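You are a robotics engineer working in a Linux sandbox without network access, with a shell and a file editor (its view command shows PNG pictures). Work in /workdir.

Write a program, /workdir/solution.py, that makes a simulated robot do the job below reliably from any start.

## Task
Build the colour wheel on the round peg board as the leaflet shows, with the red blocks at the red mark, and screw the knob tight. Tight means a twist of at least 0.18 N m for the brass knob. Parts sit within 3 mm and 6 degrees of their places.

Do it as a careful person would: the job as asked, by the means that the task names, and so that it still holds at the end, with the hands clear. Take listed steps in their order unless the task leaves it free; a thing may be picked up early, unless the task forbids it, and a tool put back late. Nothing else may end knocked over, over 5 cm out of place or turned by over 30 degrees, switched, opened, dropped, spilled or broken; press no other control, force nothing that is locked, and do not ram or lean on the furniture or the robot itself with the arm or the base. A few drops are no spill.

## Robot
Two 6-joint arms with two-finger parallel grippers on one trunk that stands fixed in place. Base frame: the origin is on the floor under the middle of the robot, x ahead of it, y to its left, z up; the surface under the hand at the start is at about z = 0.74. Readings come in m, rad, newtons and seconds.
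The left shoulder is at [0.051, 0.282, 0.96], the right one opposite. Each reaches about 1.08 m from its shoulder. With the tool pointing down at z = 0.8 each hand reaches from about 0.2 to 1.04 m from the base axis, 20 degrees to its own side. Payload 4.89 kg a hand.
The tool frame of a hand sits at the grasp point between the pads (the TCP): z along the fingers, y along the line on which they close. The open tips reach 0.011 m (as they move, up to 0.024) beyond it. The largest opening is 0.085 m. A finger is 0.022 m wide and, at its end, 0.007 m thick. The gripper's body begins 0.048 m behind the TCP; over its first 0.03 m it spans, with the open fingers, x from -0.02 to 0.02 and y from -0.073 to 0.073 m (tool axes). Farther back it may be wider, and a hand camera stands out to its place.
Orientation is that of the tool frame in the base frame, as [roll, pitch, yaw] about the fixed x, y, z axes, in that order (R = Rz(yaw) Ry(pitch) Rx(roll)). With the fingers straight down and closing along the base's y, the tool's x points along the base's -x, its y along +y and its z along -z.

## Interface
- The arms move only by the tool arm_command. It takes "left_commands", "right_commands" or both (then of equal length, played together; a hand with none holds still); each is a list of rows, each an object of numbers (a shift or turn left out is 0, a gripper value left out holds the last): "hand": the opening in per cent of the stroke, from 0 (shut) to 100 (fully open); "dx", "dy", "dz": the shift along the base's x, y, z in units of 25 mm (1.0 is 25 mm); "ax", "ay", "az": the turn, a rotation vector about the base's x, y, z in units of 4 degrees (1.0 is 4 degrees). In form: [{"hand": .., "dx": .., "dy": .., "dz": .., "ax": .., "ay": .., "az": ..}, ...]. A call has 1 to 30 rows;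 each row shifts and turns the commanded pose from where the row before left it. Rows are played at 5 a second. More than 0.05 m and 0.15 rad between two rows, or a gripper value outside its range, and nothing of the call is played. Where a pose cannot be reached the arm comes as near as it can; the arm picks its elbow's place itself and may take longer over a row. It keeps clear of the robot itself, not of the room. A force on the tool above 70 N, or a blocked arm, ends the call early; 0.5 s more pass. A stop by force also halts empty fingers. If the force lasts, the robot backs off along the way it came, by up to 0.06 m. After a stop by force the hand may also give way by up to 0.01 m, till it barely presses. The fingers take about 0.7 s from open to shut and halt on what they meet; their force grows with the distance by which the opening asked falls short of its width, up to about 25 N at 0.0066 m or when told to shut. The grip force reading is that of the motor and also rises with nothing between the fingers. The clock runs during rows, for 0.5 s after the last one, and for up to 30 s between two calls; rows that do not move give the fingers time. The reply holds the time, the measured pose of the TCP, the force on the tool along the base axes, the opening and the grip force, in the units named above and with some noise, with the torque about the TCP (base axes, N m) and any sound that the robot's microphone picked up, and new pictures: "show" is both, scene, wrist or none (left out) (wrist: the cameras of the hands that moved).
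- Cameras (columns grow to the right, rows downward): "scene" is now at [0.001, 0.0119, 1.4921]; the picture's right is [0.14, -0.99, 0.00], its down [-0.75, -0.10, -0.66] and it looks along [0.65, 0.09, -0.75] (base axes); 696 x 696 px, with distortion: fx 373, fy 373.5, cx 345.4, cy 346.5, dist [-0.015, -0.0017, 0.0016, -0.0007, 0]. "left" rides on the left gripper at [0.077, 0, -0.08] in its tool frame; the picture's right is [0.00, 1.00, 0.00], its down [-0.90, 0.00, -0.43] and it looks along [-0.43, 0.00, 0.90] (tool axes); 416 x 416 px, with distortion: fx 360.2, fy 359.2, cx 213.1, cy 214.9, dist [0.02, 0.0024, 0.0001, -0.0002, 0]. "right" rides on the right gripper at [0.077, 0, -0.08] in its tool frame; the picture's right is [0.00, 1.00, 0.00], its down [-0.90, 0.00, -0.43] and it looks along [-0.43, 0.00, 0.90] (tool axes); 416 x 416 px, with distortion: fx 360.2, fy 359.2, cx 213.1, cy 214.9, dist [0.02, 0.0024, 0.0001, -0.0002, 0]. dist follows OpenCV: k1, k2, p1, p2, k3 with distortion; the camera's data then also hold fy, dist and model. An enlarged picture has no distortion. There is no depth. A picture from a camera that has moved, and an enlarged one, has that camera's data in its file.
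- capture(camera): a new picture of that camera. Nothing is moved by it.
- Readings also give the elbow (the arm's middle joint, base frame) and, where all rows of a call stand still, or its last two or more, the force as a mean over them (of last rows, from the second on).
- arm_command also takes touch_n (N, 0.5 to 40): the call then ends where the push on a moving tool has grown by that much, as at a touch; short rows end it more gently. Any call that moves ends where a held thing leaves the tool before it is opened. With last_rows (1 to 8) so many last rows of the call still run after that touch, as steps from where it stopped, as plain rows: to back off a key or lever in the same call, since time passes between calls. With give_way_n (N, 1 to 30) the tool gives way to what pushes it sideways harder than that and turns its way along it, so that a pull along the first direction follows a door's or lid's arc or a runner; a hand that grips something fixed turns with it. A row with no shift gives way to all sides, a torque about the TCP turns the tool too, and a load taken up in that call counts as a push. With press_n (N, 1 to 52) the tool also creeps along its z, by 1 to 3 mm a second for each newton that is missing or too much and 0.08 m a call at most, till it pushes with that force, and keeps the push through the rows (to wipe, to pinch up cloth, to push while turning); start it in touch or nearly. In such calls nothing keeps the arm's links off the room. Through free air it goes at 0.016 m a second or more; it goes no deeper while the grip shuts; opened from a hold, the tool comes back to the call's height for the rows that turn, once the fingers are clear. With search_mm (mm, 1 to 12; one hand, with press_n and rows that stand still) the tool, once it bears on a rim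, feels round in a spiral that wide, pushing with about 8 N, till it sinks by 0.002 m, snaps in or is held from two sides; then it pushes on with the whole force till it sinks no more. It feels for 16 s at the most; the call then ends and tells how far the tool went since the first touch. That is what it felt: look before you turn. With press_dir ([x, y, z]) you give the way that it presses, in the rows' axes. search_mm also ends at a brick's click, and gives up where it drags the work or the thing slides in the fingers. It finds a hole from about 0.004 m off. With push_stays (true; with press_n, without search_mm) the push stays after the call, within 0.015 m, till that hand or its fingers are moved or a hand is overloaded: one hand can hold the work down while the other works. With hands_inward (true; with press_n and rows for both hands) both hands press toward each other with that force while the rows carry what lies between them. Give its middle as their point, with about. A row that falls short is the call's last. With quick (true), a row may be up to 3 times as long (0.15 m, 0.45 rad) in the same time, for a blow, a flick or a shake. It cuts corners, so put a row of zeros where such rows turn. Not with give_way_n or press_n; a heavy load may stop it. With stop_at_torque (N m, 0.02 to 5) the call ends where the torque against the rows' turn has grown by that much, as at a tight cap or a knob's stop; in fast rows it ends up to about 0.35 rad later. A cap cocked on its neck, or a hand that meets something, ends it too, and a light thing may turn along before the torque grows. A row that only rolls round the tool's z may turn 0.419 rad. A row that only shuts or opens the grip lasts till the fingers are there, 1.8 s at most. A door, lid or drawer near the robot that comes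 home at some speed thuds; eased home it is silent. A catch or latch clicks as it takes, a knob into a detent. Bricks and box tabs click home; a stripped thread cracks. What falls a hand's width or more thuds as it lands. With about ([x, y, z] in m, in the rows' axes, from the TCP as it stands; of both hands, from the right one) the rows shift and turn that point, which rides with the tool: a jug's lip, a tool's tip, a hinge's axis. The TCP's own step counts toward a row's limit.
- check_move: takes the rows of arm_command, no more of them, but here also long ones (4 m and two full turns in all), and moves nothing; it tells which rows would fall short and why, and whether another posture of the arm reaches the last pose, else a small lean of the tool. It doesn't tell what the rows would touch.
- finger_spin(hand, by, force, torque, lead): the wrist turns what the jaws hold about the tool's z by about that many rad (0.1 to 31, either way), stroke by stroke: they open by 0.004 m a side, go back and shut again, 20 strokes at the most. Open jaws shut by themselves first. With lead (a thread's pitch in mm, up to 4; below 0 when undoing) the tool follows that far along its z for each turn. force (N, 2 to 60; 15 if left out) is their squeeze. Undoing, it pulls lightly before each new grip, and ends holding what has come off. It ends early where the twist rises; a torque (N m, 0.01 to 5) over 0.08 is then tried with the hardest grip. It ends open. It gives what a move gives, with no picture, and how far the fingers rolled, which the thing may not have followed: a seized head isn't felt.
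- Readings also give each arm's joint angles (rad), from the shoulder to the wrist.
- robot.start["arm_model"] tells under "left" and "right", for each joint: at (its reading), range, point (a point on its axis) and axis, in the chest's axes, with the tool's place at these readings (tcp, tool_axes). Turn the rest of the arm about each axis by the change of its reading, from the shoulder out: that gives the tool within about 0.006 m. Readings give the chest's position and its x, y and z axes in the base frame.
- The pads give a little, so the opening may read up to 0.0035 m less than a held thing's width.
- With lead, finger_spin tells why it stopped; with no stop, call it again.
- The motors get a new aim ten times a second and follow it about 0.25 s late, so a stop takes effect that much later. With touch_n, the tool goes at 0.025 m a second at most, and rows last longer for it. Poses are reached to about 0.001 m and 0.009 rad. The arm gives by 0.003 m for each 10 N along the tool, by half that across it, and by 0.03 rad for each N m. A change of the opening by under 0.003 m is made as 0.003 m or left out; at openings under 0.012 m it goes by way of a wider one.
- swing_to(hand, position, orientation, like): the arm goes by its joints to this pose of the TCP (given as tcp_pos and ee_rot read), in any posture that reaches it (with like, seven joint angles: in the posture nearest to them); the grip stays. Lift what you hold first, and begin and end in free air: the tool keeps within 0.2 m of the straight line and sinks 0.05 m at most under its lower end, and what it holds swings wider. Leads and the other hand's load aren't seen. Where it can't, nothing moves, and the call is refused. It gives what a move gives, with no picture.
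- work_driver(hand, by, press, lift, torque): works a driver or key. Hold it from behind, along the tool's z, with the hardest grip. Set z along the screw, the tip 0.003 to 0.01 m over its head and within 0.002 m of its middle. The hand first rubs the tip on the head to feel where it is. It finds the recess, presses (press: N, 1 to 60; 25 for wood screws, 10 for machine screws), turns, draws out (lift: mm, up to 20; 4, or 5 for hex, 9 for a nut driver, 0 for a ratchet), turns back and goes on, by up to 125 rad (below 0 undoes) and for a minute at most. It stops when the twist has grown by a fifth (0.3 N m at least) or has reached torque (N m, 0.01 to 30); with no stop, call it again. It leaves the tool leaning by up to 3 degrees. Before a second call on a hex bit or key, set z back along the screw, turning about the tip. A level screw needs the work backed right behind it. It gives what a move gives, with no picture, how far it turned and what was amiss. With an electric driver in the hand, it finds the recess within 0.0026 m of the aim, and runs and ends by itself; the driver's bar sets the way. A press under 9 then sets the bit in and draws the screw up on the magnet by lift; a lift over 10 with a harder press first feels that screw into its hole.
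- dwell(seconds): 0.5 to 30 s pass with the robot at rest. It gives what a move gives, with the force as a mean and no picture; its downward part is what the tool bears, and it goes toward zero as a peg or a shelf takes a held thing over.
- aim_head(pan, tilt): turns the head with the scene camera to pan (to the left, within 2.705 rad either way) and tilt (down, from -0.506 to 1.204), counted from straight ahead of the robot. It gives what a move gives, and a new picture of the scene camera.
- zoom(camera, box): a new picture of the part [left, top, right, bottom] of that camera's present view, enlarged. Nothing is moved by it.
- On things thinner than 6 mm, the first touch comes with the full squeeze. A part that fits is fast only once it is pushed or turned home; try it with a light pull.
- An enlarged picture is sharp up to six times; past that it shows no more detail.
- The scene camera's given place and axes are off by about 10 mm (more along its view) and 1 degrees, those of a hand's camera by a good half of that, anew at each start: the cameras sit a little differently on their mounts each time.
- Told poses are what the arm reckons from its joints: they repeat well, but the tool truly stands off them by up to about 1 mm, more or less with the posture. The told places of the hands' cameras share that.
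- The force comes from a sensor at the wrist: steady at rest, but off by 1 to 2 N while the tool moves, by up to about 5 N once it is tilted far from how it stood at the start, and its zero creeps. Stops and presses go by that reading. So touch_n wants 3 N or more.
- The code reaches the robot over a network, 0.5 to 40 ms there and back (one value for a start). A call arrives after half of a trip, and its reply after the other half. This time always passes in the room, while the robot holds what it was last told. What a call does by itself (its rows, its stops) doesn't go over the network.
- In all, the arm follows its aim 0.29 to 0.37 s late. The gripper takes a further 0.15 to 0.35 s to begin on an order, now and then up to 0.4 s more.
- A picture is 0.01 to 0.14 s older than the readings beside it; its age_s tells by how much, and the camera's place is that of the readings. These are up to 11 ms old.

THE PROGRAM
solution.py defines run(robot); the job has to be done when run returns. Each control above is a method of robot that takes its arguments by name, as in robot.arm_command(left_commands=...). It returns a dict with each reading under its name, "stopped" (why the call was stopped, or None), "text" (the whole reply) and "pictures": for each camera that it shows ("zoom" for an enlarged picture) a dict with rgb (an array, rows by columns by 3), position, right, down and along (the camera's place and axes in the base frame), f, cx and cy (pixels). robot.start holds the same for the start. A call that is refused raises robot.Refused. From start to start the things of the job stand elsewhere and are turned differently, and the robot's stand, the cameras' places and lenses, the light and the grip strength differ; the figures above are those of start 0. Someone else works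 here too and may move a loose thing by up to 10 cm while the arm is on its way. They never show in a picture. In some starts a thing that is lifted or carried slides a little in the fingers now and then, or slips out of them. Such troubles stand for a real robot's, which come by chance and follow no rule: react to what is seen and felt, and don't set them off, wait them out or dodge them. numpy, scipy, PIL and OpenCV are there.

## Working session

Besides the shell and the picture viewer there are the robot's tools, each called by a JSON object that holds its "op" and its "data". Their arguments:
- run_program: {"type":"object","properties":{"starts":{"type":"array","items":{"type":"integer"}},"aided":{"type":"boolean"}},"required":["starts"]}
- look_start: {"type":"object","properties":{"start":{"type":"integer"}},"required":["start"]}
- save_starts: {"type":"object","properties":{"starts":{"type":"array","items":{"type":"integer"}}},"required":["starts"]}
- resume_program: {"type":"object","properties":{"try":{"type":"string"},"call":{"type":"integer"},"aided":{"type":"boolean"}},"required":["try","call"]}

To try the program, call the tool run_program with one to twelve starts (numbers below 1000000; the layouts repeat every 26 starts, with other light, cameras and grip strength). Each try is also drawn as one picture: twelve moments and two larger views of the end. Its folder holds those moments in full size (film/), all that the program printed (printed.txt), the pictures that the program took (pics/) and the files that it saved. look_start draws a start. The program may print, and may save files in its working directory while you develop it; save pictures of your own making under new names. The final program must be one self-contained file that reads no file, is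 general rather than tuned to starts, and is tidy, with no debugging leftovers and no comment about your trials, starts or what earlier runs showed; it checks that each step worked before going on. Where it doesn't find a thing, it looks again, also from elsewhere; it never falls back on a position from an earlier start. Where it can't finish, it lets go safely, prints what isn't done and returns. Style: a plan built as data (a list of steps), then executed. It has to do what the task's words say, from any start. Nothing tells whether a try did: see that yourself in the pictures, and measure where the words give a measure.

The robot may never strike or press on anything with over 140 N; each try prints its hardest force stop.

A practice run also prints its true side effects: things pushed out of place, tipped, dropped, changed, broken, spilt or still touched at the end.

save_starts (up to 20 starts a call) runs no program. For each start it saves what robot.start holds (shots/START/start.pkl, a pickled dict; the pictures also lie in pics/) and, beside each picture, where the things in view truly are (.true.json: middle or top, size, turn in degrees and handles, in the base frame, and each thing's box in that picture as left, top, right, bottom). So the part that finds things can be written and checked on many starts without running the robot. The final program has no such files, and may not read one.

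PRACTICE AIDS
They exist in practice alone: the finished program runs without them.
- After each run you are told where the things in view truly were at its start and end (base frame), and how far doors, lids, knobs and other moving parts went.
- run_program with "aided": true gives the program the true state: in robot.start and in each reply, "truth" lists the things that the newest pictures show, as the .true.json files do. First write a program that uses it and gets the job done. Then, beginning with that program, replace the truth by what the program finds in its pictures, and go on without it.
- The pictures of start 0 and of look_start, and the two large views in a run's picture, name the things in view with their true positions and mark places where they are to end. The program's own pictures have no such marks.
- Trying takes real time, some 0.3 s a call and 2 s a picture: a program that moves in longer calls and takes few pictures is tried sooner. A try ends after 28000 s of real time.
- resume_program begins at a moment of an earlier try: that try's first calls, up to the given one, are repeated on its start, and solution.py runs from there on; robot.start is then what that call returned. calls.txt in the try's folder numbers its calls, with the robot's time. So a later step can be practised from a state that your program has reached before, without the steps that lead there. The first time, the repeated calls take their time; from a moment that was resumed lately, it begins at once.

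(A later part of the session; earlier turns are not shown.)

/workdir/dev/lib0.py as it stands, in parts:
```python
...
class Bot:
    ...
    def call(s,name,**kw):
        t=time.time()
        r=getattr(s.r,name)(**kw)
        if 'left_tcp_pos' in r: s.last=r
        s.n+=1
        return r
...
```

{"op": "run_program", "data": {"starts": [0,2,5,8], "aided": true}}

```text
start 0: the program ran to its end; ended at 89 s after 99 calls; force stops 0; side effects: none; picture: runs/006_start0/film.png
truly, at the start (base frame, m): round peg board middle [0.854, 0.179, 0.79], turned -88.0 degrees; deep red block middle [0.643, 0.291, 0.749], turned 172.0 degrees; deep orange block middle [0.736, 0.362, 0.749], turned 87.0 degrees; deep yellow block middle [0.927, 0.499, 0.749], turned -74.0 degrees; deep green block middle [0.841, 0.369, 0.749], turned -78.0 degrees; deep teal block middle [0.831, 0.511, 0.749], turned -77.0 degrees; deep blue block middle [0.67, 0.537, 0.749], turned -1.0 degrees; deep purple block middle [0.656, 0.41, 0.749], turned 135.0 degrees; deep pink block middle [0.967, 0.405, 0.749], turned -164.0 degrees; pale red block middle [0.98, -0.136, 0.755], turned 89.0 degrees; pale orange block middle [0.987, -0.044, 0.755], turned -126.0 degrees; pale yellow block middle [0.64, -0.121, 0.755], turned 95.0 degrees; pale green block middle [0.836, -0.115, 0.755], turned -109.0 degrees; pale teal block middle [0.878, -0.012, 0.755], turned -68.0 degrees; pale blue block middle [0.653, 0.135, 0.755], turned 87.0 degrees; pale purple block middle [0.705, 0.01, 0.755], turned -79.0 degrees
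truly, at the end (base frame, m): round peg board middle [0.854, 0.179, 0.79], turned -88.0 degrees; deep red block middle [0.643, 0.291, 0.749], turned 172.0 degrees; deep orange block middle [0.736, 0.362, 0.749], turned 87.0 degrees; deep yellow block middle [0.927, 0.499, 0.749], turned -74.0 degrees; deep green block middle [0.841, 0.369, 0.749], turned -78.0 degrees; deep teal block middle [0.831, 0.511, 0.749], turned -77.0 degrees; deep blue block middle [0.67, 0.537, 0.749], turned -1.0 degrees; deep purple block middle [0.656, 0.41, 0.749], turned 135.0 degrees; deep pink block middle [0.967, 0.405, 0.749], turned -164.0 degrees; pale red block middle [0.98, -0.136, 0.755], turned 89.0 degrees; pale orange block middle [0.987, -0.044, 0.755], turned -126.0 degrees; pale yellow block middle [0.64, -0.121, 0.755], turned 95.0 degrees; pale green block middle [0.836, -0.115, 0.755], turned -109.0 degrees; pale teal block middle [0.878, -0.012, 0.755], turned -68.0 degrees; pale blue block middle [0.653, 0.135, 0.755], turned 87.0 degrees; pale purple block middle [0.705, 0.01, 0.755], turned -79.0 degrees
[ 0.7404 -0.23    0.851 ] err mm [-0.0622  0.2     0.4578] deg [ 0.0874 -0.03    0.3512] F [-0.8, -0.1, -1.7] gap 0.0851 t 50.7 
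66 move right [ 0.7219 -0.2424  0.8254] err mm [-0.2121  0.2999 -0.4851] deg [ 0.0226 -0.295   0.0051] F [1.3, -1.0, 0.5] gap 0.0851 t 52.6 
68 move right [ 0.7928 -0.16    0.8281] err mm [-0.1347  0.2    -0.019 ] deg [ 0.188  -0.0719 -0.1222] F [0.3, -2.8, 1.2] gap 0.0851 t 54.5 
70 move right [ 0.8504 -0.16    0.851 ] err mm [-0.4622 -0.8    -0.0422] deg [-0.197  -0.03   -0.1459] F [-0.6, -0.1, -1.0] gap 0.0851 t 56.3 
72 move right [ 0.8319 -0.1724  0.8254] err mm [ 0.3879 -0.2001  0.1149] deg [-0.1986 -0.0472  0.323 ] F [0.7, -0.7, 0.1] gap 0.0851 t 58.2 
74 move right [ 0.8528 -0.2     0.8281] err mm [ 0.5653  0.3    -0.419 ] deg [ 0.2933  0.0995 -0.1907] F [-0.2, -2.4, 1.9] gap 0.0851 t 60.1 
76 move right [ 0.9104 -0.2     0.851 ] err mm [-9.7622  0.1    -3.3422] deg [ 0.0998 -6.2181  0.1838] F [-0.2, 0.0, -0.7] gap 0.0851 t 61.8 
78 move right [ 0.8919 -0.2124  0.8254] err mm [-0.1121 -0.4001 -0.3851] deg [ 0.0712  0.0442 -0.3337] F [1.3, -0.8, 1.0] gap 0.0851 t 63.8 
80 move right [ 0.8428 -0.3     0.8281] err mm [-0.6347  0.3    -0.019 ] deg [0.1881 0.0432 0.1747] F [0.2, -1.8, 2.1] gap 0.0851 t 65.7 
82 move right [ 0.9004 -0.3     0.851 ] err mm [-1.1622  0.2    -0.9422] deg [-0.0841 -2.0358  0.2308] F [-0.5, 0.1, -0.8] gap 0.0851 t 67.3 
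84 move right [ 0.8819 -0.3124  0.8254] err mm [-1.1121 -0.1001 -0.0851] deg [-0.2331 -0.1541  0.0161] F [1.3, -2.0, 0.3] gap 0.0851 t 69.3 
86 move right [ 0.6028 -0.12    0.8281] err mm [-0.4347 -0.3     0.481 ] deg [0.293  0.0428 0.0386] F [1.3, -2.6, 0.7] gap 0.0851 t 71.3 
88 move right [ 0.6604 -0.12    0.851 ] err mm [ 0.2378 -0.1    -0.5422] deg [-0.1969  0.0841  0.1513] F [-0.7, -0.3, -0.2] gap 0.0851 t 72.8 
90 move right [ 0.6419 -0.1324  0.8254] err mm [0.1879 0.0999 0.4149] deg [ 0.0539 -0.0093 -0.1149] F [1.8, -1.2, 0.4] gap 0.0851 t 74.8 
92 move right [ 0.6 -0.3  1. ] err mm [-0.3  0.6 -0.3] deg [0.263  0.1721 0.0909] F [-0.4, -0.2, 0.2] gap 0.0851 t 77.7 
93 move right [ 0.68 -0.12  1.03] err mm [0.3 0.  0.7] deg [-0.2708 -0.1248 -0.5007] F [0.0, -4.8, 4.5] gap 0.0851 t 81.2 
94 move left [0.68 0.2  0.95] err mm [-0.3 -0.6 -0.2] deg [-0.0233  0.     -0.0913] F [0.1, 0.2, -0.3] gap 0.0329 t 83.3 
96 move left [0.68 0.2  0.95] err mm [-0.1 -0.3 -0.1] deg [-0.0004  0.2058  0.2175] F [0.1, 0.3, -0.4] gap 0.0329 t 86.9 
98 grip left 100 0.0847 0.2 [-0.1, 0.3, -0.5] 88.6

start 2: the program ran to its end; ended at 40 s after 55 calls; force stops 0; side effects: none; picture: runs/006_start2/film.png
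truly, at the start (base frame, m): round peg board middle [0.839, 0.011, 0.79], turned -90.0 degrees; deep red block middle [0.657, 0.091, 0.749], turned -62.0 degrees; deep orange block middle [0.738, 0.209, 0.749], turned 21.0 degrees; deep yellow block middle [1.038, 0.324, 0.749], turned 144.0 degrees; deep green block middle [0.819, 0.22, 0.749], turned -93.0 degrees; deep teal block middle [0.85, 0.362, 0.749], turned -62.0 degrees; deep blue block middle [0.644, 0.283, 0.749], turned 173.0 degrees; deep purple block middle [0.75, 0.338, 0.749], turned -62.0 degrees; deep pink block middle [1.012, 0.22, 0.749], turned -139.0 degrees; pale red block middle [0.899, -0.303, 0.755], turned 123.0 degrees; pale orange block middle [0.942, -0.223, 0.755], turned 46.0 degrees; pale yellow block middle [0.631, -0.263, 0.755], turned 8.0 degrees; pale green block middle [0.696, -0.164, 0.755], turned -95.0 degrees; pale teal block middle [0.75, -0.194, 0.755], turned -97.0 degrees; pale blue block middle [0.655, -0.011, 0.755], turned -114.0 degrees; pale purple block middle [0.876, -0.179, 0.755], turned -91.0 degrees
truly, at the end (base frame, m): round peg board middle [0.839, 0.011, 0.79], turned -90.0 degrees; deep red block middle [0.657, 0.091, 0.749], turned -62.0 degrees; deep orange block middle [0.738, 0.209, 0.749], turned 21.0 degrees; deep yellow block middle [1.038, 0.324, 0.749], turned 144.0 degrees; deep green block middle [0.819, 0.22, 0.749], turned -93.0 degrees; deep teal block middle [0.85, 0.362, 0.749], turned -62.0 degrees; deep blue block middle [0.644, 0.283, 0.749], turned 173.0 degrees; deep purple block middle [0.75, 0.338, 0.749], turned -62.0 degrees; deep pink block middle [1.012, 0.22, 0.749], turned -139.0 degrees; pale red block middle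 [0.899, -0.303, 0.755], turned 123.0 degrees; pale orange block middle [0.942, -0.223, 0.755], turned 46.0 degrees; pale yellow block middle [0.631, -0.263, 0.755], turned 8.0 degrees; pale green block middle [0.696, -0.164, 0.755], turned -95.0 degrees; pale teal block middle [0.75, -0.194, 0.755], turned -97.0 degrees; pale blue block middle [0.655, -0.011, 0.755], turned -114.0 degrees; pale purple block middle [0.876, -0.179, 0.755], turned -91.0 degrees
0.4 
12 move left [0.7752 0.011  0.8846] err mm [0.1669 0.7    0.2912] deg [ 0.3079  0.0695 -0.1168] F [-0.4, -0.7, -0.5] gap 0.0852 t 12.2 
15 move left [0.8073 0.0433 0.9065] err mm [-0.0254  0.2447 -0.086 ] deg [ 0.1405 -0.0258  0.3474] F [-0.3, -0.1, -0.4] gap 0.0852 t 13.9 
18 move left [0.803  0.0053 0.929 ] err mm [-0.0916 -0.0164 -0.0757] deg [ 0.3002  0.4008 -0.061 ] F [-0.1, 0.4, 0.4] gap 0.0852 t 15.6 
21 move left [0.8217 0.0004 0.8627] err mm [ 0.1051 -0.369  -0.1065] deg [-0.0446 -0.2351 -0.0617] F [-0.5, -1.0, -0.4] gap 0.0852 t 16.7 
24 move left [ 0.8219 -0.0367  0.8991] err mm [ -1.1217  13.2347 -12.5426] deg [ -3.2341   2.9023 -20.7578] F [-0.3, -0.3, 0.4] gap 0.0852 t 18.1 
27 move left [0.8101 0.06   0.9206] err mm [-0.3451  0.3772  0.2216] deg [-0.3641  0.1016 -0.3173] F [0.3, -1.2, -1.2] gap 0.0852 t 20.0 
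30 move left [0.8101 0.0052 0.8977] err mm [ 0.826  -0.3187 -0.9545] deg [ 0.3616 -0.0999 -0.0963] F [0.6, -0.8, -0.6] gap 0.0852 t 21.7 
33 move left [0.7967 0.0166 0.9288] err mm [0.0636 0.0516 0.3934] deg [-0.4005  0.0553  0.2591] F [-0.1, -2.1, -0.7] gap 0.0852 t 23.4 
36 move left [0.824  0.0577 0.8799] err mm [-0.3382  0.2246  0.0124] deg [-0.1652 -0.2864  0.029 ] F [0.8, -1.8, -1.3] gap 0.0852 t 25.1 
39 move left [0.7  0.2  0.95] err mm [-0.1 -0.2 -0.3] deg [ 0.0913 -0.0001 -0.0913] F [0.1, -1.1, 0.1] gap 0.0852 t 26.7 
40 move left [0.6909 0.2    0.9872] err mm [ 0.1898  0.3    -0.5617] deg [ 0.0896 -0.1518 -0.108 ] F [0.0, 0.3, 0.2] gap 0.0852 t 27.8 
42 move left [0.8909 0.2    0.9872] err mm [-28.9102   0.1      0.5383] deg [ 0.0895 -0.2664 -0.1079] F [-0.3, -0.4, -0.5] gap 0.0852 t 29.4 
44 move left [0.8909 0.45   0.9872] err mm [-0.7102  0.2    -0.5617] deg [-0.2019 -0.1523  0.3582] F [0.2, -0.8, 0.4] gap 0.0852 t 31.0 
46 move left [0.6909 0.45   0.9872] err mm [ 0.8898 -0.8     0.3383] deg [ 0.1463  0.4784 -0.1193] F [0.9, 0.0, 0.2] gap 0.0852 t 33.1 
48 move right [ 0.6909 -0.35    0.9872] err mm [ 0.8898  0.4    -0.3617] deg [-0.2025 -0.1516 -0.0535] F [0.0, -0.8, -0.4] gap 0.0852 t 35.0 
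50 move right [ 0.8909 -0.35    0.9872] err mm [-2.3102 -0.7    -0.4617] deg [ 0.2027 -0.3235  0.0538] F [0.3, -0.9, -0.3] gap 0.0852 t 37.0 
52 move right [ 0.8709 -0.12    0.9872] err mm [  16.9898 -219.7      -0.3617] deg [ 0.09   -0.3236  0.0747] F [0.5, -0.7, -0.3] gap 0.0852 t 37.8 
54 move right [ 0.6909 -0.1     0.9872] err mm [-0.5102 -0.2     0.1383] deg [ 0.0898 -0.1517  0.0745] F [0.6, -0.5, -0.1] gap 0.0852 t 40.0

start 5: the program ran to its end; ended at 41 s after 55 calls; force stops 0; side effects: none; picture: runs/006_start5/film.png
truly, at the start (base frame, m): round peg board middle [0.862, 0.047, 0.79], turned 90.0 degrees; deep red block middle [0.668, 0.152, 0.749], turned 12.0 degrees; deep orange block middle [0.717, 0.243, 0.749], turned -103.0 degrees; deep yellow block middle [0.971, 0.329, 0.749], turned 32.0 degrees; deep green block middle [0.802, 0.229, 0.749], turned -93.0 degrees; deep teal block middle [0.876, 0.385, 0.749], turned -111.0 degrees; deep blue block middle [0.648, 0.376, 0.749], turned 16.0 degrees; deep purple block middle [0.745, 0.362, 0.749], turned -90.0 degrees; deep pink block middle [0.895, 0.221, 0.749], turned -164.0 degrees; pale red block middle [0.981, -0.178, 0.755], turned -76.0 degrees; pale orange block middle [0.891, -0.126, 0.755], turned -173.0 degrees; pale yellow block middle [0.7, -0.091, 0.755], turned 113.0 degrees; pale green block middle [0.681, -0.213, 0.755], turned 94.0 degrees; pale teal block middle [0.742, -0.193, 0.755], turned -80.0 degrees; pale blue block middle [0.702, -0.017, 0.755], turned -95.0 degrees; pale purple block middle [0.817, -0.166, 0.755], turned 97.0 degrees
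truly, at the end (base frame, m): round peg board middle [0.862, 0.047, 0.79], turned 90.0 degrees; deep red block middle [0.668, 0.152, 0.749], turned 12.0 degrees; deep orange block middle [0.717, 0.243, 0.749], turned -103.0 degrees; deep yellow block middle [0.971, 0.329, 0.749], turned 32.0 degrees; deep green block middle [0.802, 0.229, 0.749], turned -93.0 degrees; deep teal block middle [0.876, 0.385, 0.749], turned -111.0 degrees; deep blue block middle [0.648, 0.376, 0.749], turned 16.0 degrees; deep purple block middle [0.745, 0.362, 0.749], turned -90.0 degrees; deep pink block middle [0.895, 0.221, 0.749], turned -164.0 degrees; pale red block middle [0.981, -0.178, 0.755], turned -76.0 degrees; pale orange block middle [0.891, -0.126, 0.755], turned -173.0 degrees; pale yellow block middle [0.7, -0.091, 0.755], turned 113.0 degrees; pale green block middle [0.681, -0.213, 0.755], turned 94.0 degrees; pale teal block middle [0.742, -0.193, 0.755], turned -80.0 degrees; pale blue block middle [0.702, -0.017, 0.755], turned -95.0 degrees; pale purple block middle [0.817, -0.166, 0.755], turned 97.0 degrees
 0.0852 t 9.7 
12 move left [0.7982 0.047  0.8846] err mm [-0.6331  0.3     0.6912] deg [-0.3629  0.07   -0.071 ] F [0.3, -1.9, 0.0] gap 0.0852 t 11.4 
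15 move left [0.8303 0.0793 0.9065] err mm [-0.2254 -0.0553 -0.286 ] deg [ 0.3353  0.0939 -0.2831] F [0.4, -0.9, -0.2] gap 0.0852 t 13.2 
18 move left [0.826  0.0413 0.929 ] err mm [ 0.7084 -0.2164 -0.1757] deg [-0.2648  0.019  -0.0572] F [0.1, -3.4, -1.1] gap 0.0852 t 14.9 
21 move left [0.8447 0.0364 0.8627] err mm [ 0.0051  0.531  -0.3065] deg [0.2101 0.2547 0.1492] F [0.1, -2.1, -0.7] gap 0.0852 t 16.0 
24 move left [ 0.8449 -0.0007  0.8991] err mm [ -1.2217  13.4347 -11.9426] deg [ -2.9321   3.1519 -20.0694] F [-0.8, -3.5, -0.3] gap 0.0852 t 18.3 
27 move left [0.8331 0.096  0.9206] err mm [-0.1451 -0.1228  0.6216] deg [-0.0237  0.057   0.2445] F [-0.3, 1.5, 0.1] gap 0.0852 t 20.2 
30 move left [0.8331 0.0412 0.8977] err mm [ 0.726   0.4813 -0.7545] deg [ 0.1542 -0.3048  0.0299] F [-0.1, -0.2, 0.1] gap 0.0852 t 21.9 
33 move left [0.8197 0.0526 0.9288] err mm [ 0.1636 -1.2484  0.6934] deg [-0.2664  0.1771 -0.2203] F [0.2, -1.0, -0.7] gap 0.0852 t 24.6 
36 move left [0.847  0.0937 0.8799] err mm [-0.5382  0.1246 -0.4876] deg [-0.2877 -0.2576  0.1093] F [0.0, 2.4, 0.3] gap 0.0852 t 26.3 
39 move left [0.7  0.2  0.95] err mm [ 0.6 -0.1  0.1] deg [ 0.0232 -0.1146 -0.0912] F [-0.3, -0.3, 0.6] gap 0.0852 t 27.8 
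40 move left [0.6909 0.2    0.9872] err mm [-0.5102  0.3    -0.4617] deg [ 0.3713 -0.0365  0.1362] F [0.0, 1.0, 0.8] gap 0.0852 t 28.9 
42 move left [0.8909 0.2    0.9872] err mm [-28.8102  -0.6     -0.3617] deg [-0.0897 -0.0372  0.1081] F [0.1, 0.3, 0.8] gap 0.0852 t 30.6 
44 move left [0.8909 0.45   0.9872] err mm [-0.6102  0.9     0.4383] deg [ 0.0224 -0.1518 -0.382 ] F [-0.7, 0.6, 0.7] gap 0.0852 t 32.2 
46 move left [0.6909 0.45   0.9872] err mm [ 0.5898 -0.4    -0.0617] deg [ 0.0334 -0.0371  0.085 ] F [-0.2, 0.8, 0.9] gap 0.0852 t 34.2 
48 move right [ 0.6909 -0.35    0.9872] err mm [0.1898 0.3    0.5383] deg [-0.2022  0.0776 -0.0531] F [-0.7, -0.4, 0.4] gap 0.0852 t 35.9 
50 move right [ 0.8909 -0.35    0.9872] err mm [-1.6102 -0.2    -0.7617] deg [ 0.0896 -0.4382 -0.0505] F [-0.9, 0.3, 0.4] gap 0.0852 t 38.0 
52 move right [ 0.8709 -0.12    0.9872] err mm [  15.5898 -197.5      -0.5617] deg [ 0.0896 -0.4382 -0.0505] F [0.4, -1.0, 0.4] gap 0.0852 t 39.0 
54 move right [ 0.6909 -0.1     0.9872] err mm [-0.8102  0.4    -0.4617] deg [ 0.0904 -0.2087  0.3611] F [0.7, -1.0, 1.0] gap 0.0852 t 41.0

start 8: the program ran to its end; ended at 39 s after 55 calls; force stops 0; side effects: none; picture: runs/006_start8/film.png
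truly, at the start (base frame, m): round peg board middle [0.832, 0.176, 0.79], turned -89.0 degrees; deep red block middle [0.639, 0.326, 0.749], turned -171.0 degrees; deep orange block middle [0.768, 0.357, 0.749], turned 83.0 degrees; deep yellow block middle [0.953, 0.53, 0.749], turned 32.0 degrees; deep green block middle [0.843, 0.423, 0.749], turned -84.0 degrees; deep teal block middle [0.862, 0.535, 0.749], turned 108.0 degrees; deep blue block middle [0.663, 0.429, 0.749], turned -89.0 degrees; deep purple block middle [0.761, 0.456, 0.749], turned 172.0 degrees; deep pink block middle [0.95, 0.384, 0.749], turned 100.0 degrees; pale red block middle [1.035, -0.084, 0.755], turned -67.0 degrees; pale orange block middle [0.974, -0.005, 0.755], turned 178.0 degrees; pale yellow block middle [0.682, -0.098, 0.755], turned 73.0 degrees; pale green block middle [0.77, -0.055, 0.755], turned -37.0 degrees; pale teal block middle [0.739, 0.018, 0.755], turned 172.0 degrees; pale blue block middle [0.639, 0.086, 0.755], turned -147.0 degrees; pale purple block middle [0.902, -0.031, 0.755], turned 67.0 degrees
truly, at the end (base frame, m): round peg board middle [0.832, 0.176, 0.79], turned -89.0 degrees; deep red block middle [0.639, 0.326, 0.749], turned -171.0 degrees; deep orange block middle [0.768, 0.357, 0.749], turned 83.0 degrees; deep yellow block middle [0.953, 0.53, 0.749], turned 32.0 degrees; deep green block middle [0.843, 0.423, 0.749], turned -84.0 degrees; deep teal block middle [0.862, 0.535, 0.749], turned 108.0 degrees; deep blue block middle [0.663, 0.429, 0.749], turned -89.0 degrees; deep purple block middle [0.761, 0.456, 0.749], turned 172.0 degrees; deep pink block middle [0.95, 0.384, 0.749], turned 100.0 degrees; pale red block middle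 [1.035, -0.084, 0.755], turned -67.0 degrees; pale orange block middle [0.974, -0.005, 0.755], turned 178.0 degrees; pale yellow block middle [0.682, -0.098, 0.755], turned 73.0 degrees; pale green block middle [0.77, -0.055, 0.755], turned -37.0 degrees; pale teal block middle [0.739, 0.018, 0.755], turned 172.0 degrees; pale blue block middle [0.639, 0.086, 0.755], turned -147.0 degrees; pale purple block middle [0.902, -0.031, 0.755], turned 67.0 degrees
1.0] gap 0.0852 t 9.7 
12 move left [0.7682 0.176  0.8846] err mm [-0.0331 -0.6    -0.7088] deg [-0.0878 -0.2163 -0.1168] F [0.4, 1.5, -0.3] gap 0.0852 t 11.4 
15 move left [0.8003 0.2083 0.9065] err mm [-0.7254  0.4447  0.314 ] deg [ 0.1706 -0.0746  0.1227] F [0.4, 0.2, -0.3] gap 0.0852 t 13.1 
18 move left [0.796  0.1703 0.929 ] err mm [-0.0916 -0.3164 -0.1757] deg [ 0.2003 -0.2036 -0.0577] F [0.3, 0.3, -0.4] gap 0.0852 t 14.8 
21 move left [0.8147 0.1654 0.8627] err mm [ 0.8051  0.431  -0.5065] deg [-0.3494  0.0479 -0.0306] F [0.0, -0.2, 0.3] gap 0.0852 t 15.9 
24 move left [0.8149 0.1283 0.8991] err mm [-0.0217 -0.1653  0.2574] deg [-0.0093 -0.0225  0.0682] F [0.8, -1.4, -0.1] gap 0.0852 t 17.6 
27 move left [0.8031 0.225  0.9206] err mm [-0.1451 -0.0228 -0.1784] deg [-0.1077  0.2991 -0.1526] F [-0.2, 0.0, 0.0] gap 0.0852 t 19.3 
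30 move left [0.8031 0.1702 0.8977] err mm [ 0.626  -0.3187  0.0455] deg [-0.0993 -0.2717  0.2643] F [0.0, 0.8, 0.0] gap 0.0852 t 21.0 
33 move left [0.7897 0.1816 0.9288] err mm [-0.6364  0.0516  0.5934] deg [-0.11    0.2491 -0.3345] F [-0.3, 1.6, -0.3] gap 0.0852 t 22.7 
36 move left [0.817  0.2227 0.8799] err mm [ 0.0618 -0.1754 -0.4876] deg [-0.1648 -0.2867  0.2009] F [-0.6, 1.7, 0.8] gap 0.0852 t 24.4 
39 move left [0.7  0.2  0.95] err mm [ 0.  -0.6  0.4] deg [ 0.0233 -0.     -0.0913] F [0.7, -0.4, 0.0] gap 0.0852 t 26.0 
40 move left [0.6909 0.2    0.9872] err mm [-0.5102  0.6    -0.4617] deg [0.3146 0.0785 0.3184] F [-0.1, -0.7, 0.1] gap 0.0852 t 27.0 
42 move left [0.8909 0.2    0.9872] err mm [-27.1102   0.2     -0.3617] deg [-0.09   -0.3236 -0.0747] F [0.3, -0.1, 0.3] gap 0.0852 t 28.5 
44 move left [0.8909 0.45   0.9872] err mm [-0.2102  0.1    -0.0617] deg [-0.0902 -0.2662 -0.1892] F [0.2, -0.5, 0.4] gap 0.0852 t 30.1 
46 move left [0.6909 0.45   0.9872] err mm [-0.4102 -0.1    -0.1617] deg [-0.0896  0.0775 -0.0743] F [0.6, -0.1, -0.2] gap 0.0852 t 32.2 
48 move right [ 0.6909 -0.35    0.9872] err mm [-0.0102  0.5     0.5383] deg [-0.2023  0.0774  0.0721] F [-0.2, 0.5, 0.5] gap 0.0852 t 33.9 
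50 move right [ 0.8909 -0.35    0.9872] err mm [-1.9102 -1.1    -0.8617] deg [-0.0898 -0.3236 -0.0174] F [-0.2, 0.4, -0.3] gap 0.0852 t 35.9 
52 move right [ 0.8709 -0.12    0.9872] err mm [  15.2898 -197.4      -1.1617] deg [-0.0335 -0.3236 -0.0278] F [-0.2, 0.2, -0.5] gap 0.0852 t 36.9 
54 move right [ 0.6909 -0.1     0.9872] err mm [-0.4102 -0.2     0.1383] deg [-0.0334 -0.1517  0.0296] F [0.0, 0.4, 0.0] gap 0.0852 t 39.0
```

```bash
cd /workdir; ls runs; grep -h "err mm" runs/*_start2/printed.txt | cut -c1-150
```

```text
001_start0
003_start0
004_start0
005_start0
006_start0
006_start2
006_start5
006_start8
1 move right [ 0.47 -0.56  1.05] err mm [-0.1 -0.6 -0.1] deg [ 0.2058 -0.0001 -0.034 ] F [0.5, 0.4, -0.2] gap 0.0852 t 2.5 
2 move left [0.39 0.55 1.12] err mm [-1.4 -0.4 -0.9] deg [-0.2059 -0.1145 -0.0235] F [0.7, -0.4, 0.0] gap 0.0852 t 5.6 
6 move left [0.8201 0.011  0.9673] err mm [-14.0801  17.9      4.7266] deg [-0.0901 -0.4478 -0.0749] F [-0.4, -0.5, 0.5] gap 0.0852 t 9.6 
9 move left [0.858  0.011  0.8804] err mm [-51.0355  17.      87.7219] deg [-0.206  -7.614  -0.0417] F [0.6, -0.1, 0.7] gap 0.0852 t 10.4 
12 move left [0.7752 0.011  0.8846] err mm [0.1669 0.7    0.2912] deg [ 0.3079  0.0695 -0.1168] F [-0.4, -0.7, -0.5] gap 0.0852 t 12.2 
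15 move left [0.8073 0.0433 0.9065] err mm [-0.0254  0.2447 -0.086 ] deg [ 0.1405 -0.0258  0.3474] F [-0.3, -0.1, -0.4] gap 0.0852 t 13.9 
18 move left [0.803  0.0053 0.929 ] err mm [-0.0916 -0.0164 -0.0757] deg [ 0.3002  0.4008 -0.061 ] F [-0.1, 0.4, 0.4] gap 0.0852 t 15.6 
21 move left [0.8217 0.0004 0.8627] err mm [ 0.1051 -0.369  -0.1065] deg [-0.0446 -0.2351 -0.0617] F [-0.5, -1.0, -0.4] gap 0.0852 t 16.7 
24 move left [ 0.8219 -0.0367  0.8991] err mm [ -1.1217  13.2347 -12.5426] deg [ -3.2341   2.9023 -20.7578] F [-0.3, -0.3, 0.4] gap 0.0852 t 18.1 
27 move left [0.8101 0.06   0.9206] err mm [-0.3451  0.3772  0.2216] deg [-0.3641  0.1016 -0.3173] F [0.3, -1.2, -1.2] gap 0.0852 t 20.0 
30 move left [0.8101 0.0052 0.8977] err mm [ 0.826  -0.3187 -0.9545] deg [ 0.3616 -0.0999 -0.0963] F [0.6, -0.8, -0.6] gap 0.0852 t 21.7 
33 move left [0.7967 0.0166 0.9288] err mm [0.0636 0.0516 0.3934] deg [-0.4005  0.0553  0.2591] F [-0.1, -2.1, -0.7] gap 0.0852 t 23.4 
36 move left [0.824  0.0577 0.8799] err mm [-0.3382  0.2246  0.0124] deg [-0.1652 -0.2864  0.029 ] F [0.8, -1.8, -1.3] gap 0.0852 t 25.1 
39 move left [0.7  0.2  0.95] err mm [-0.1 -0.2 -0.3] deg [ 0.0913 -0.0001 -0.0913] F [0.1, -1.1, 0.1] gap 0.0852 t 26.7 
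40 move left [0.6909 0.2    0.9872] err mm [ 0.1898  0.3    -0.5617] deg [ 0.0896 -0.1518 -0.108 ] F [0.0, 0.3, 0.2] gap 0.0852 t 27.8 
42 move left [0.8909 0.2    0.9872] err mm [-28.9102   0.1      0.5383] deg [ 0.0895 -0.2664 -0.1079] F [-0.3, -0.4, -0.5] gap 0.0852 t 29.4 
44 move left [0.8909 0.45   0.9872] err mm [-0.7102  0.2    -0.5617] deg [-0.2019 -0.1523  0.3582] F [0.2, -0.8, 0.4] gap 0.0852 t 31.0 
46 move left [0.6909 0.45   0.9872] err mm [ 0.8898 -0.8     0.3383] deg [ 0.1463  0.4784 -0.1193] F [0.9, 0.0, 0.2] gap 0.0852 t 33.1 
48 move right [ 0.6909 -0.35    0.9872] err mm [ 0.8898  0.4    -0.3617] deg [-0.2025 -0.1516 -0.0535] F [0.0, -0.8, -0.4] gap 0.0852 t 35.0 
50 move right [ 0.8909 -0.35    0.9872] err mm [-2.3102 -0.7    -0.4617] deg [ 0.2027 -0.3235  0.0538] F [0.3, -0.9, -0.3] gap 0.0852 t 37.0 
52 move right [ 0.8709 -0.12    0.9872] err mm [  16.9898 -219.7      -0.3617] deg [ 0.09   -0.3236  0.0747] F [0.5, -0.7, -0.3] gap 0.0852 t 37.8 
54 move right [ 0.6909 -0.1     0.9872] err mm [-0.5102 -0.2     0.1383] deg [ 0.0898 -0.1517  0.0745] F [0.6, -0.5, -0.1] gap 0.0852 t 40.0 
```

```bash
cd /workdir/dev; cat > v0.py <<'EOF'
import numpy as np, cv2, pickle
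from scipy.spatial.transform import Rotation as Rot
np.set_printoptions(precision=3, suppress=True, linewidth=170)
DEG=np.pi/180
def rv(v): return cv2.Rodrigues(np.asarray(v,float))[0]
def pose(p=(0,0,0),R=None):
    T=np.eye(4); T[:3,3]=p
    if R is not None: T[:3,:3]=R
    return T
def nudge(v): return pose(v[:3],rv(v[3:6]))
def apply(T,P): return P@T[:3,:3].T+T[:3,3]
inv=np.linalg.inv
class View:
    def __init__(s,pic,mount=np.eye(4)):
        s.rgb=pic['rgb']; s.img=s.rgb.astype(np.float32)
        U,_,V=np.linalg.svd(np.array([pic['right'],pic['down'],pic['along']]).T)
        s.told=pose(pic['position'],U@V); s.T=s.told@mount
        s.f=np.array([pic['f'],pic.get('fy',pic['f'])]); s.c=np.array([pic['cx'],pic['cy']]); s.k=np.array(pic.get('dist',np.zeros(5)),float)
    def pixels(s,Q):
        x,y=Q[...,0]/Q[...,2],Q[...,1]/Q[...,2]; r=x*x+y*y; k1,k2,p1,p2,_=s.k
        g=1+r*(k1+r*k2)
        return np.stack([x*g+2*p1*x*y+p2*(r+2*x*x),y*g+p1*(r+2*y*y)+2*p2*x*y],-1)*s.f+s.c
    def project(s,P): return s.pixels((P-s.T[:3,3])@s.T[:3,:3])
def sample(img,uv):
    uv=uv.astype(np.float32); sh=uv.shape[:-1]; uv=uv.reshape(sh[0],-1,2)
    return cv2.remap(img,uv[...,0],uv[...,1],cv2.INTER_LINEAR,borderMode=cv2.BORDER_REPLICATE).reshape(*sh,-1)
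def rectify(v,T,half,res):
    g=np.arange(-half,half,res); X,Y=np.meshgrid(g,-g)
    return sample(v.img,v.project(apply(T,np.stack([X,Y,0*X],-1)))).astype(np.uint8)
def edges(v,uv,n,L):
    t=np.stack([-n[:,1],n[:,0]],-1); s=np.arange(-L-1.5,L+1.51,0.5)
    pr=sample(v.img,uv[:,None,None]+s[None,:,None,None]*n[:,None,None]+np.arange(-2,3)[None,None,:,None]*t[:,None,None]).mean(2)
    g=np.linalg.norm(pr[:,4:]+pr[:,3:-1]-pr[:,1:-3]-pr[:,:-4],axis=-1)/3; s=s[2:-2]
    pk=(g[:,1:-1]>=g[:,:-2])&(g[:,1:-1]>g[:,2:])
    i=np.argmax(g[:,1:-1]*pk,1)+1; r=np.arange(len(g))
    a,b,c=g[r,i-1],g[r,i],g[r,i+1]
    return s[i]+0.25*(a-c)/np.minimum(a-2*b+c,-1e-6), b*pk[r,i-1]
EOF
cat > a1.py <<'EOF'
from v0 import *
from scipy.optimize import least_squares
import sys
log=pickle.load(open('../runs/006_start0/log.pkl','rb'))
V=[View(l['pic']) for l in log if l['tag']=='cal']
print([ (l['pic']['f'],l['pic']['cx'],l['pic']['cy'],l['pic']['age_s']) for l in log if l['tag'].startswith('cal')][:6])
# rough calibration from rim + mark
def rim(r=0.12,z=-0.001):
    a=np.arange(0,360,3)*DEG
    return np.stack([r*np.cos(a),r*np.sin(a),z+0*a],-1),np.stack([-np.sin(a),np.cos(a),0*a],-1)
x=np.array([0,0,0,0,0,0,0.854,0.179,0.12,0.759])
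for L in (14,8,4,3,2):
    obs=[]
    for v in V:
        v.T=v.told@nudge(x[:6]); P,D=rim(x[8],x[9]); P=P+[x[6],x[7],0]
        uv=v.project(P); t=v.project(P+1e-4*D)-uv; t/=np.linalg.norm(t,axis=1)[:,None]; n=np.stack([t[:,1],-t[:,0]],-1)
        d,g=edges(v,uv,n,L)
        N=np.stack([D[:,1],-D[:,0],D[:,2]],-1)
        ok=(uv>8).all(1)&(uv<408).all(1)&(g>4)&(((v.T[:3,3]-P)*N).sum(1)<0)&~((uv[:,1]>270)&(np.abs(uv[:,0]-213)>110))
        obs.append((ok,uv+d[:,None]*n,n))
    def res(x):
        o=[]
        for v,(ok,q,n) in zip(V,obs):
            v.T=v.told@nudge(x[:6]); P,D=rim(x[8],x[9]); P=P+[x[6],x[7],0]
            o.append(((v.project(P)-q)*n).sum(1)[ok])
        return np.concatenate(o)
    r=least_squares(res,x,loss='cauchy',f_scale=L/6,x_scale=1e-3); x=r.x
    print(L,x*1000,len(r.fun),np.median(np.abs(r.fun)))
res(x)
T=pose([x[6],x[7],0.76],rv([0,0,182*DEG]))
a=rectify(V[0],T,0.125,0.00025)
b=rectify(V[1],T@pose([0.065,0,0.008]),0.03,0.00006)[:1000,:1000]
im=np.hstack([a,b[:, :]])
cv2.imwrite('../pics/m.png',cv2.resize(im[...,::-1],None,fx=0.8,fy=0.8))
pickle.dump(x,open('x0.pkl','wb'))
EOF
python3 a1.py
```

```text
[(360.2, 213.1, 214.9, 0.115), (499.8, 214.9, 217.5, 0.102), (360.2, 213.1, 214.9, 0.11), (499.8, 214.9, 217.5, 0.12), (360.2, 213.1, 214.9, 0.094), (499.8, 214.9, 217.5, 0.114)]
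14 [ -4.543   0.964  -1.027  -5.813   9.109 -12.349 853.344 178.651 118.124 758.981] 1039 0.3177206253744478
8 [ -4.409   1.11   -0.627  -5.351   8.693 -11.994 853.287 178.687 117.988 758.964] 1058 0.29603091818108995
4 [ -4.395   1.187  -0.231  -5.099   8.646 -11.314 853.272 178.741 117.868 758.906] 1058 0.27798539997014876
3 [ -4.366   1.192  -0.133  -5.086   8.556 -11.143 853.264 178.768 117.853 758.882] 1057 0.2639628889536257
2 [ -4.353   1.075  -0.288  -5.482   8.508 -10.996 853.255 178.792 117.942 758.885] 1054 0.2559526775743142
```

View /workdir/pics/m.png

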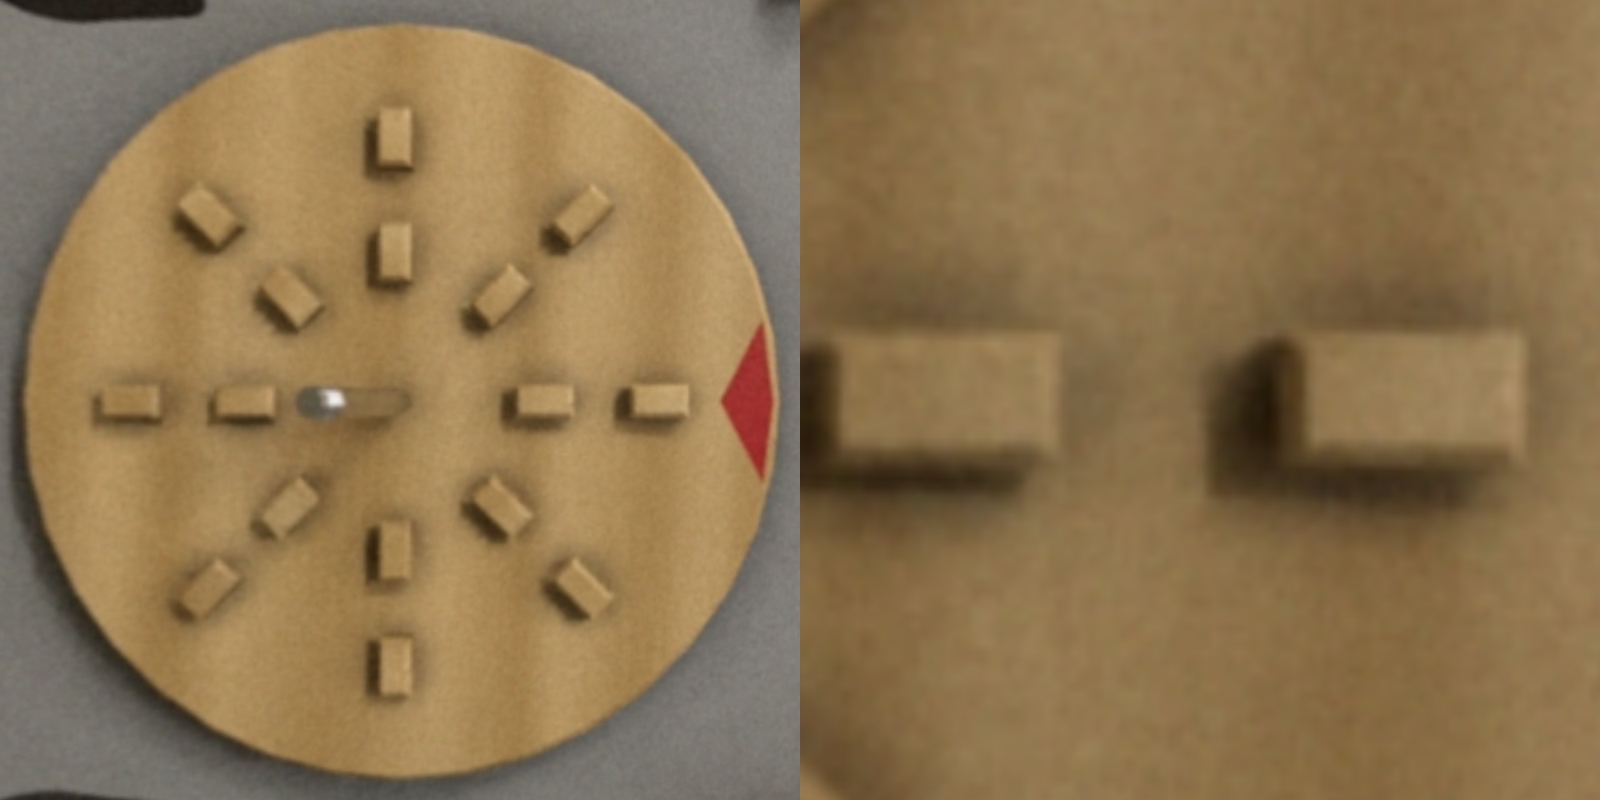

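```bash
cd /workdir/dev; cat > a2.py <<'EOF'
from v0 import *
x=pickle.load(open('x0.pkl','rb')); M=nudge(x[:6])
T=pose([x[6],x[7],0.76],rv([0,0,182*DEG]))
l4=pickle.load(open('../runs/004_start0/log.pkl','rb')); l3=pickle.load(open('../runs/003_start0/log.pkl','rb'))
def grid(a,half,res,step=0.005,o=(0,0)):
    a=a.copy()
    for k in np.arange(-0.2,0.2,step):
        i=int(round((k-o[0]+half)/res))
        if 0<=i<a.shape[1]: a[:12,i]=255; cv2.putText(a,'%d'%round(k*1000),(i-8,24),0,0.35,(255,255,255))
        j=int(round((half-(k-o[1]))/res))
        if 0<=j<a.shape[0]: a[j,:12]=255; cv2.putText(a,'%d'%round(k*1000),(14,j+4),0,0.35,(255,255,255))
    return a[:500,:500]
ims=[]
v=View(l4[10]['pic'],M); ims.append(grid(rectify(v,T@pose([0.1,0.02,0]),0.025,0.0001),0.025,0.0001,o=(0.1,0.02)))
v=View(l3[4]['pic'],M); ims.append(grid(rectify(v,T@pose([0.046,0,0.008]),0.0125,0.00005),0.0125,0.00005,0.002,o=(0.046,0)))
v=View(l3[2]['pic'],M); ims.append(grid(rectify(v,T@pose([0.1,0,0]),0.03,0.00012),0.03,0.00012,o=(0.1,0)))
v=View(l3[-1]['pic'],M); Tv=T@pose([0.118,0,-0.01],np.array([[0,0,1],[1,0,0],[0,1,0.]])); ims.append(grid(rectify(v,Tv,0.025,0.0001),0.025,0.0001,o=(0,-0.01)))
Tv=T@pose([0,0,0.066],np.array([[0,0,1],[1,0,0],[0,1,0.]])); ims.append(grid(rectify(v,Tv,0.025,0.0001),0.025,0.0001,o=(0,0.066)))
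v=View(l3[6]['pic'],M); ims.append(grid(rectify(v,T@pose([0,0,0.08]),0.0125,0.00005),0.0125,0.00005,0.002))
cv2.imwrite('../pics/m.png',np.vstack([np.hstack(ims[:3]),np.hstack(ims[3:])])[...,::-1])
# facets
log=pickle.load(open('../runs/006_start0/log.pkl','rb'))
a=np.arange(0,360,0.5)*DEG; S=0
for l in [l for l in log if l['tag']=='cal']:
    v=View(l['pic'],M); P=apply(T,np.stack([.118*np.cos(a),.118*np.sin(a),-.001+0*a],-1)); Q=apply(T,np.stack([.119*np.cos(a),.119*np.sin(a),-.001+0*a],-1))
    uv=v.project(P); n=v.project(Q)-uv; sc=np.linalg.norm(n,axis=1); d,g=edges(v,uv,n/sc[:,None],3); d=d/sc*((g>5)&(uv>8).all(1)&(uv<408).all(1))
    S=S+np.fft.rfft(np.clip(d,-1,1))/360
k=np.argsort(-np.abs(S[20:100]))[:3]+20; print(k,np.abs(S[k])/11,np.angle(S[k])/DEG)
EOF
python3 a2.py
```

```text
[36 37 72] [0.131 0.026 0.022] [  -1.394 -148.224   -4.08 ]
```

View /workdir/pics/m.png

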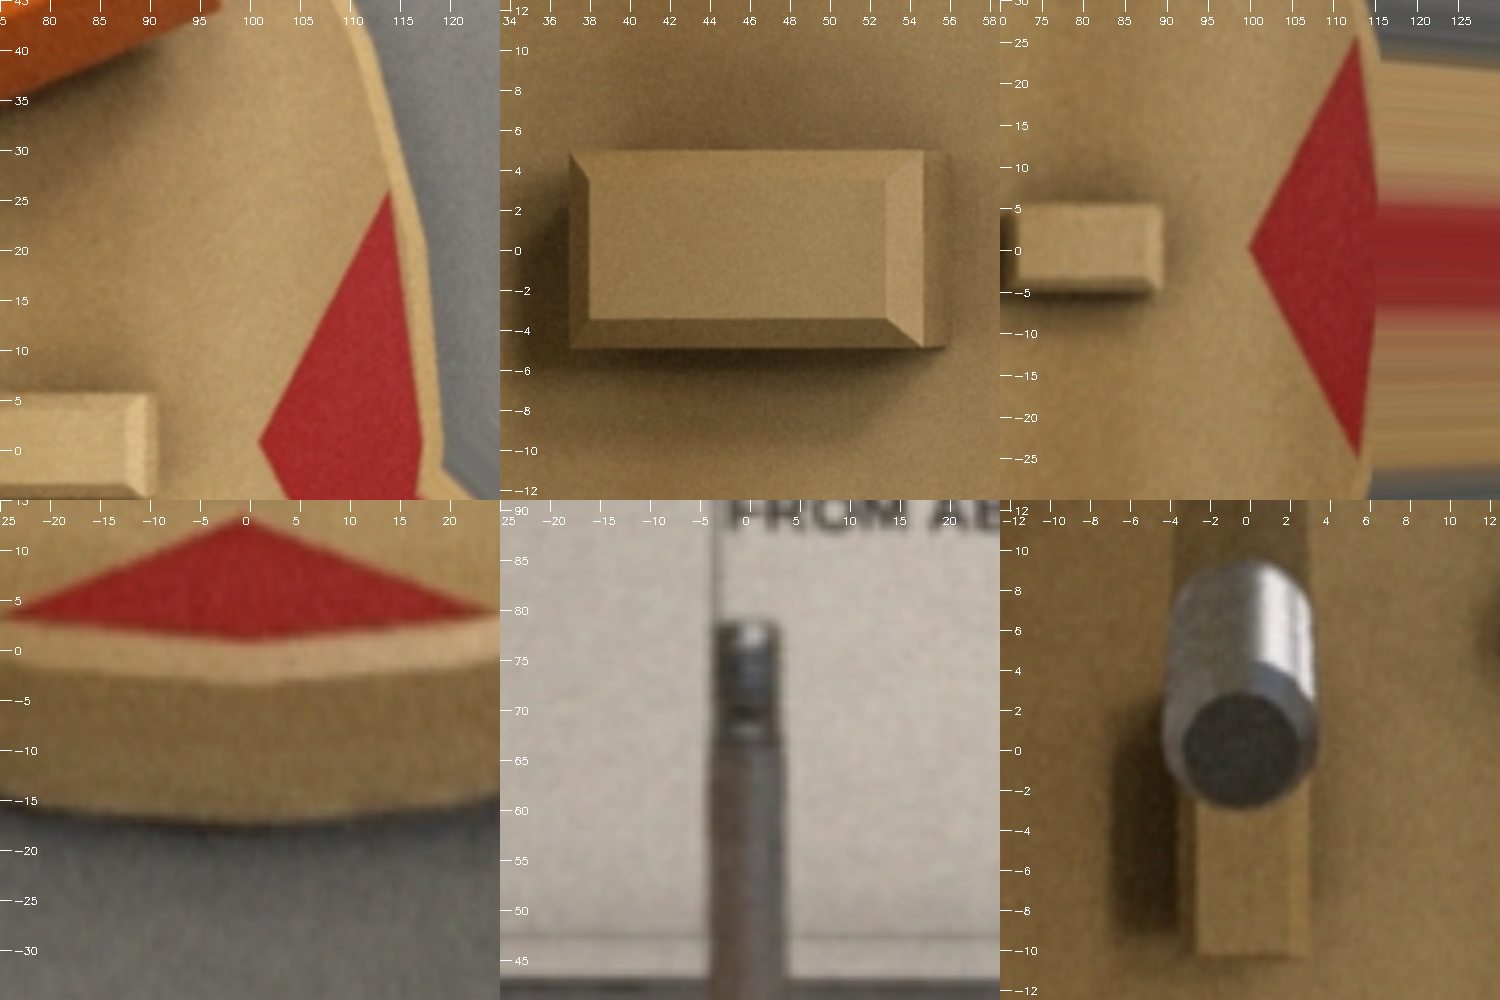

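```bash
cd /workdir/dev; cat > a3.py <<'EOF'
from v0 import *
log=pickle.load(open('../runs/006_start0/log.pkl','rb'))
G=[l for l in log if l['tag']=='grip']
ims=[]
for k,l in enumerate(G):
    st=l['state']; T=pose(st['left_tcp_pos'],Rot.from_euler('xyz',st['left_ee_rot']).as_matrix())
    v=View(l['pic'])
    A=np.array([[1,0,0],[0,0,1],[0,-1,0.]]) if k==0 else np.array([[0,0,1],[1,0,0],[0,-1,0.]])
    half,res=0.13,0.0005
    a=rectify(v,T@pose([0,0,-0.09],A),half,res).copy()
    a=(255*(a/255.)**0.6).astype(np.uint8)
    for q in np.arange(-0.12,0.13,0.02):
        i=int(round((q+half)/res)); a[::4,i]=(255,255,0); cv2.putText(a,'%d'%round(q*1000),(i-8,12),0,0.35,(255,0,0))
        z=round((q-0.08)*1000); j=int(round((z/1000+0.09+half)/res))
        if j<520: a[j,::4]=(255,255,0); cv2.putText(a,'%d'%z,(2,j-2),0,0.35,(255,0,0))
    ims.append(a[:520,:520])
cv2.imwrite('../pics/m.png',np.hstack(ims)[...,::-1])
P=[l['pic']['rgb'] for l in log if l['tag']=='part']
cv2.imwrite('../pics/m2.png',cv2.resize(np.vstack([np.hstack(P[i::3]) for i in range(3)])[...,::-1],None,fx=0.6,fy=0.6,interpolation=cv2.INTER_AREA))
EOF
python3 a3.py
```

```text
(no output)
```

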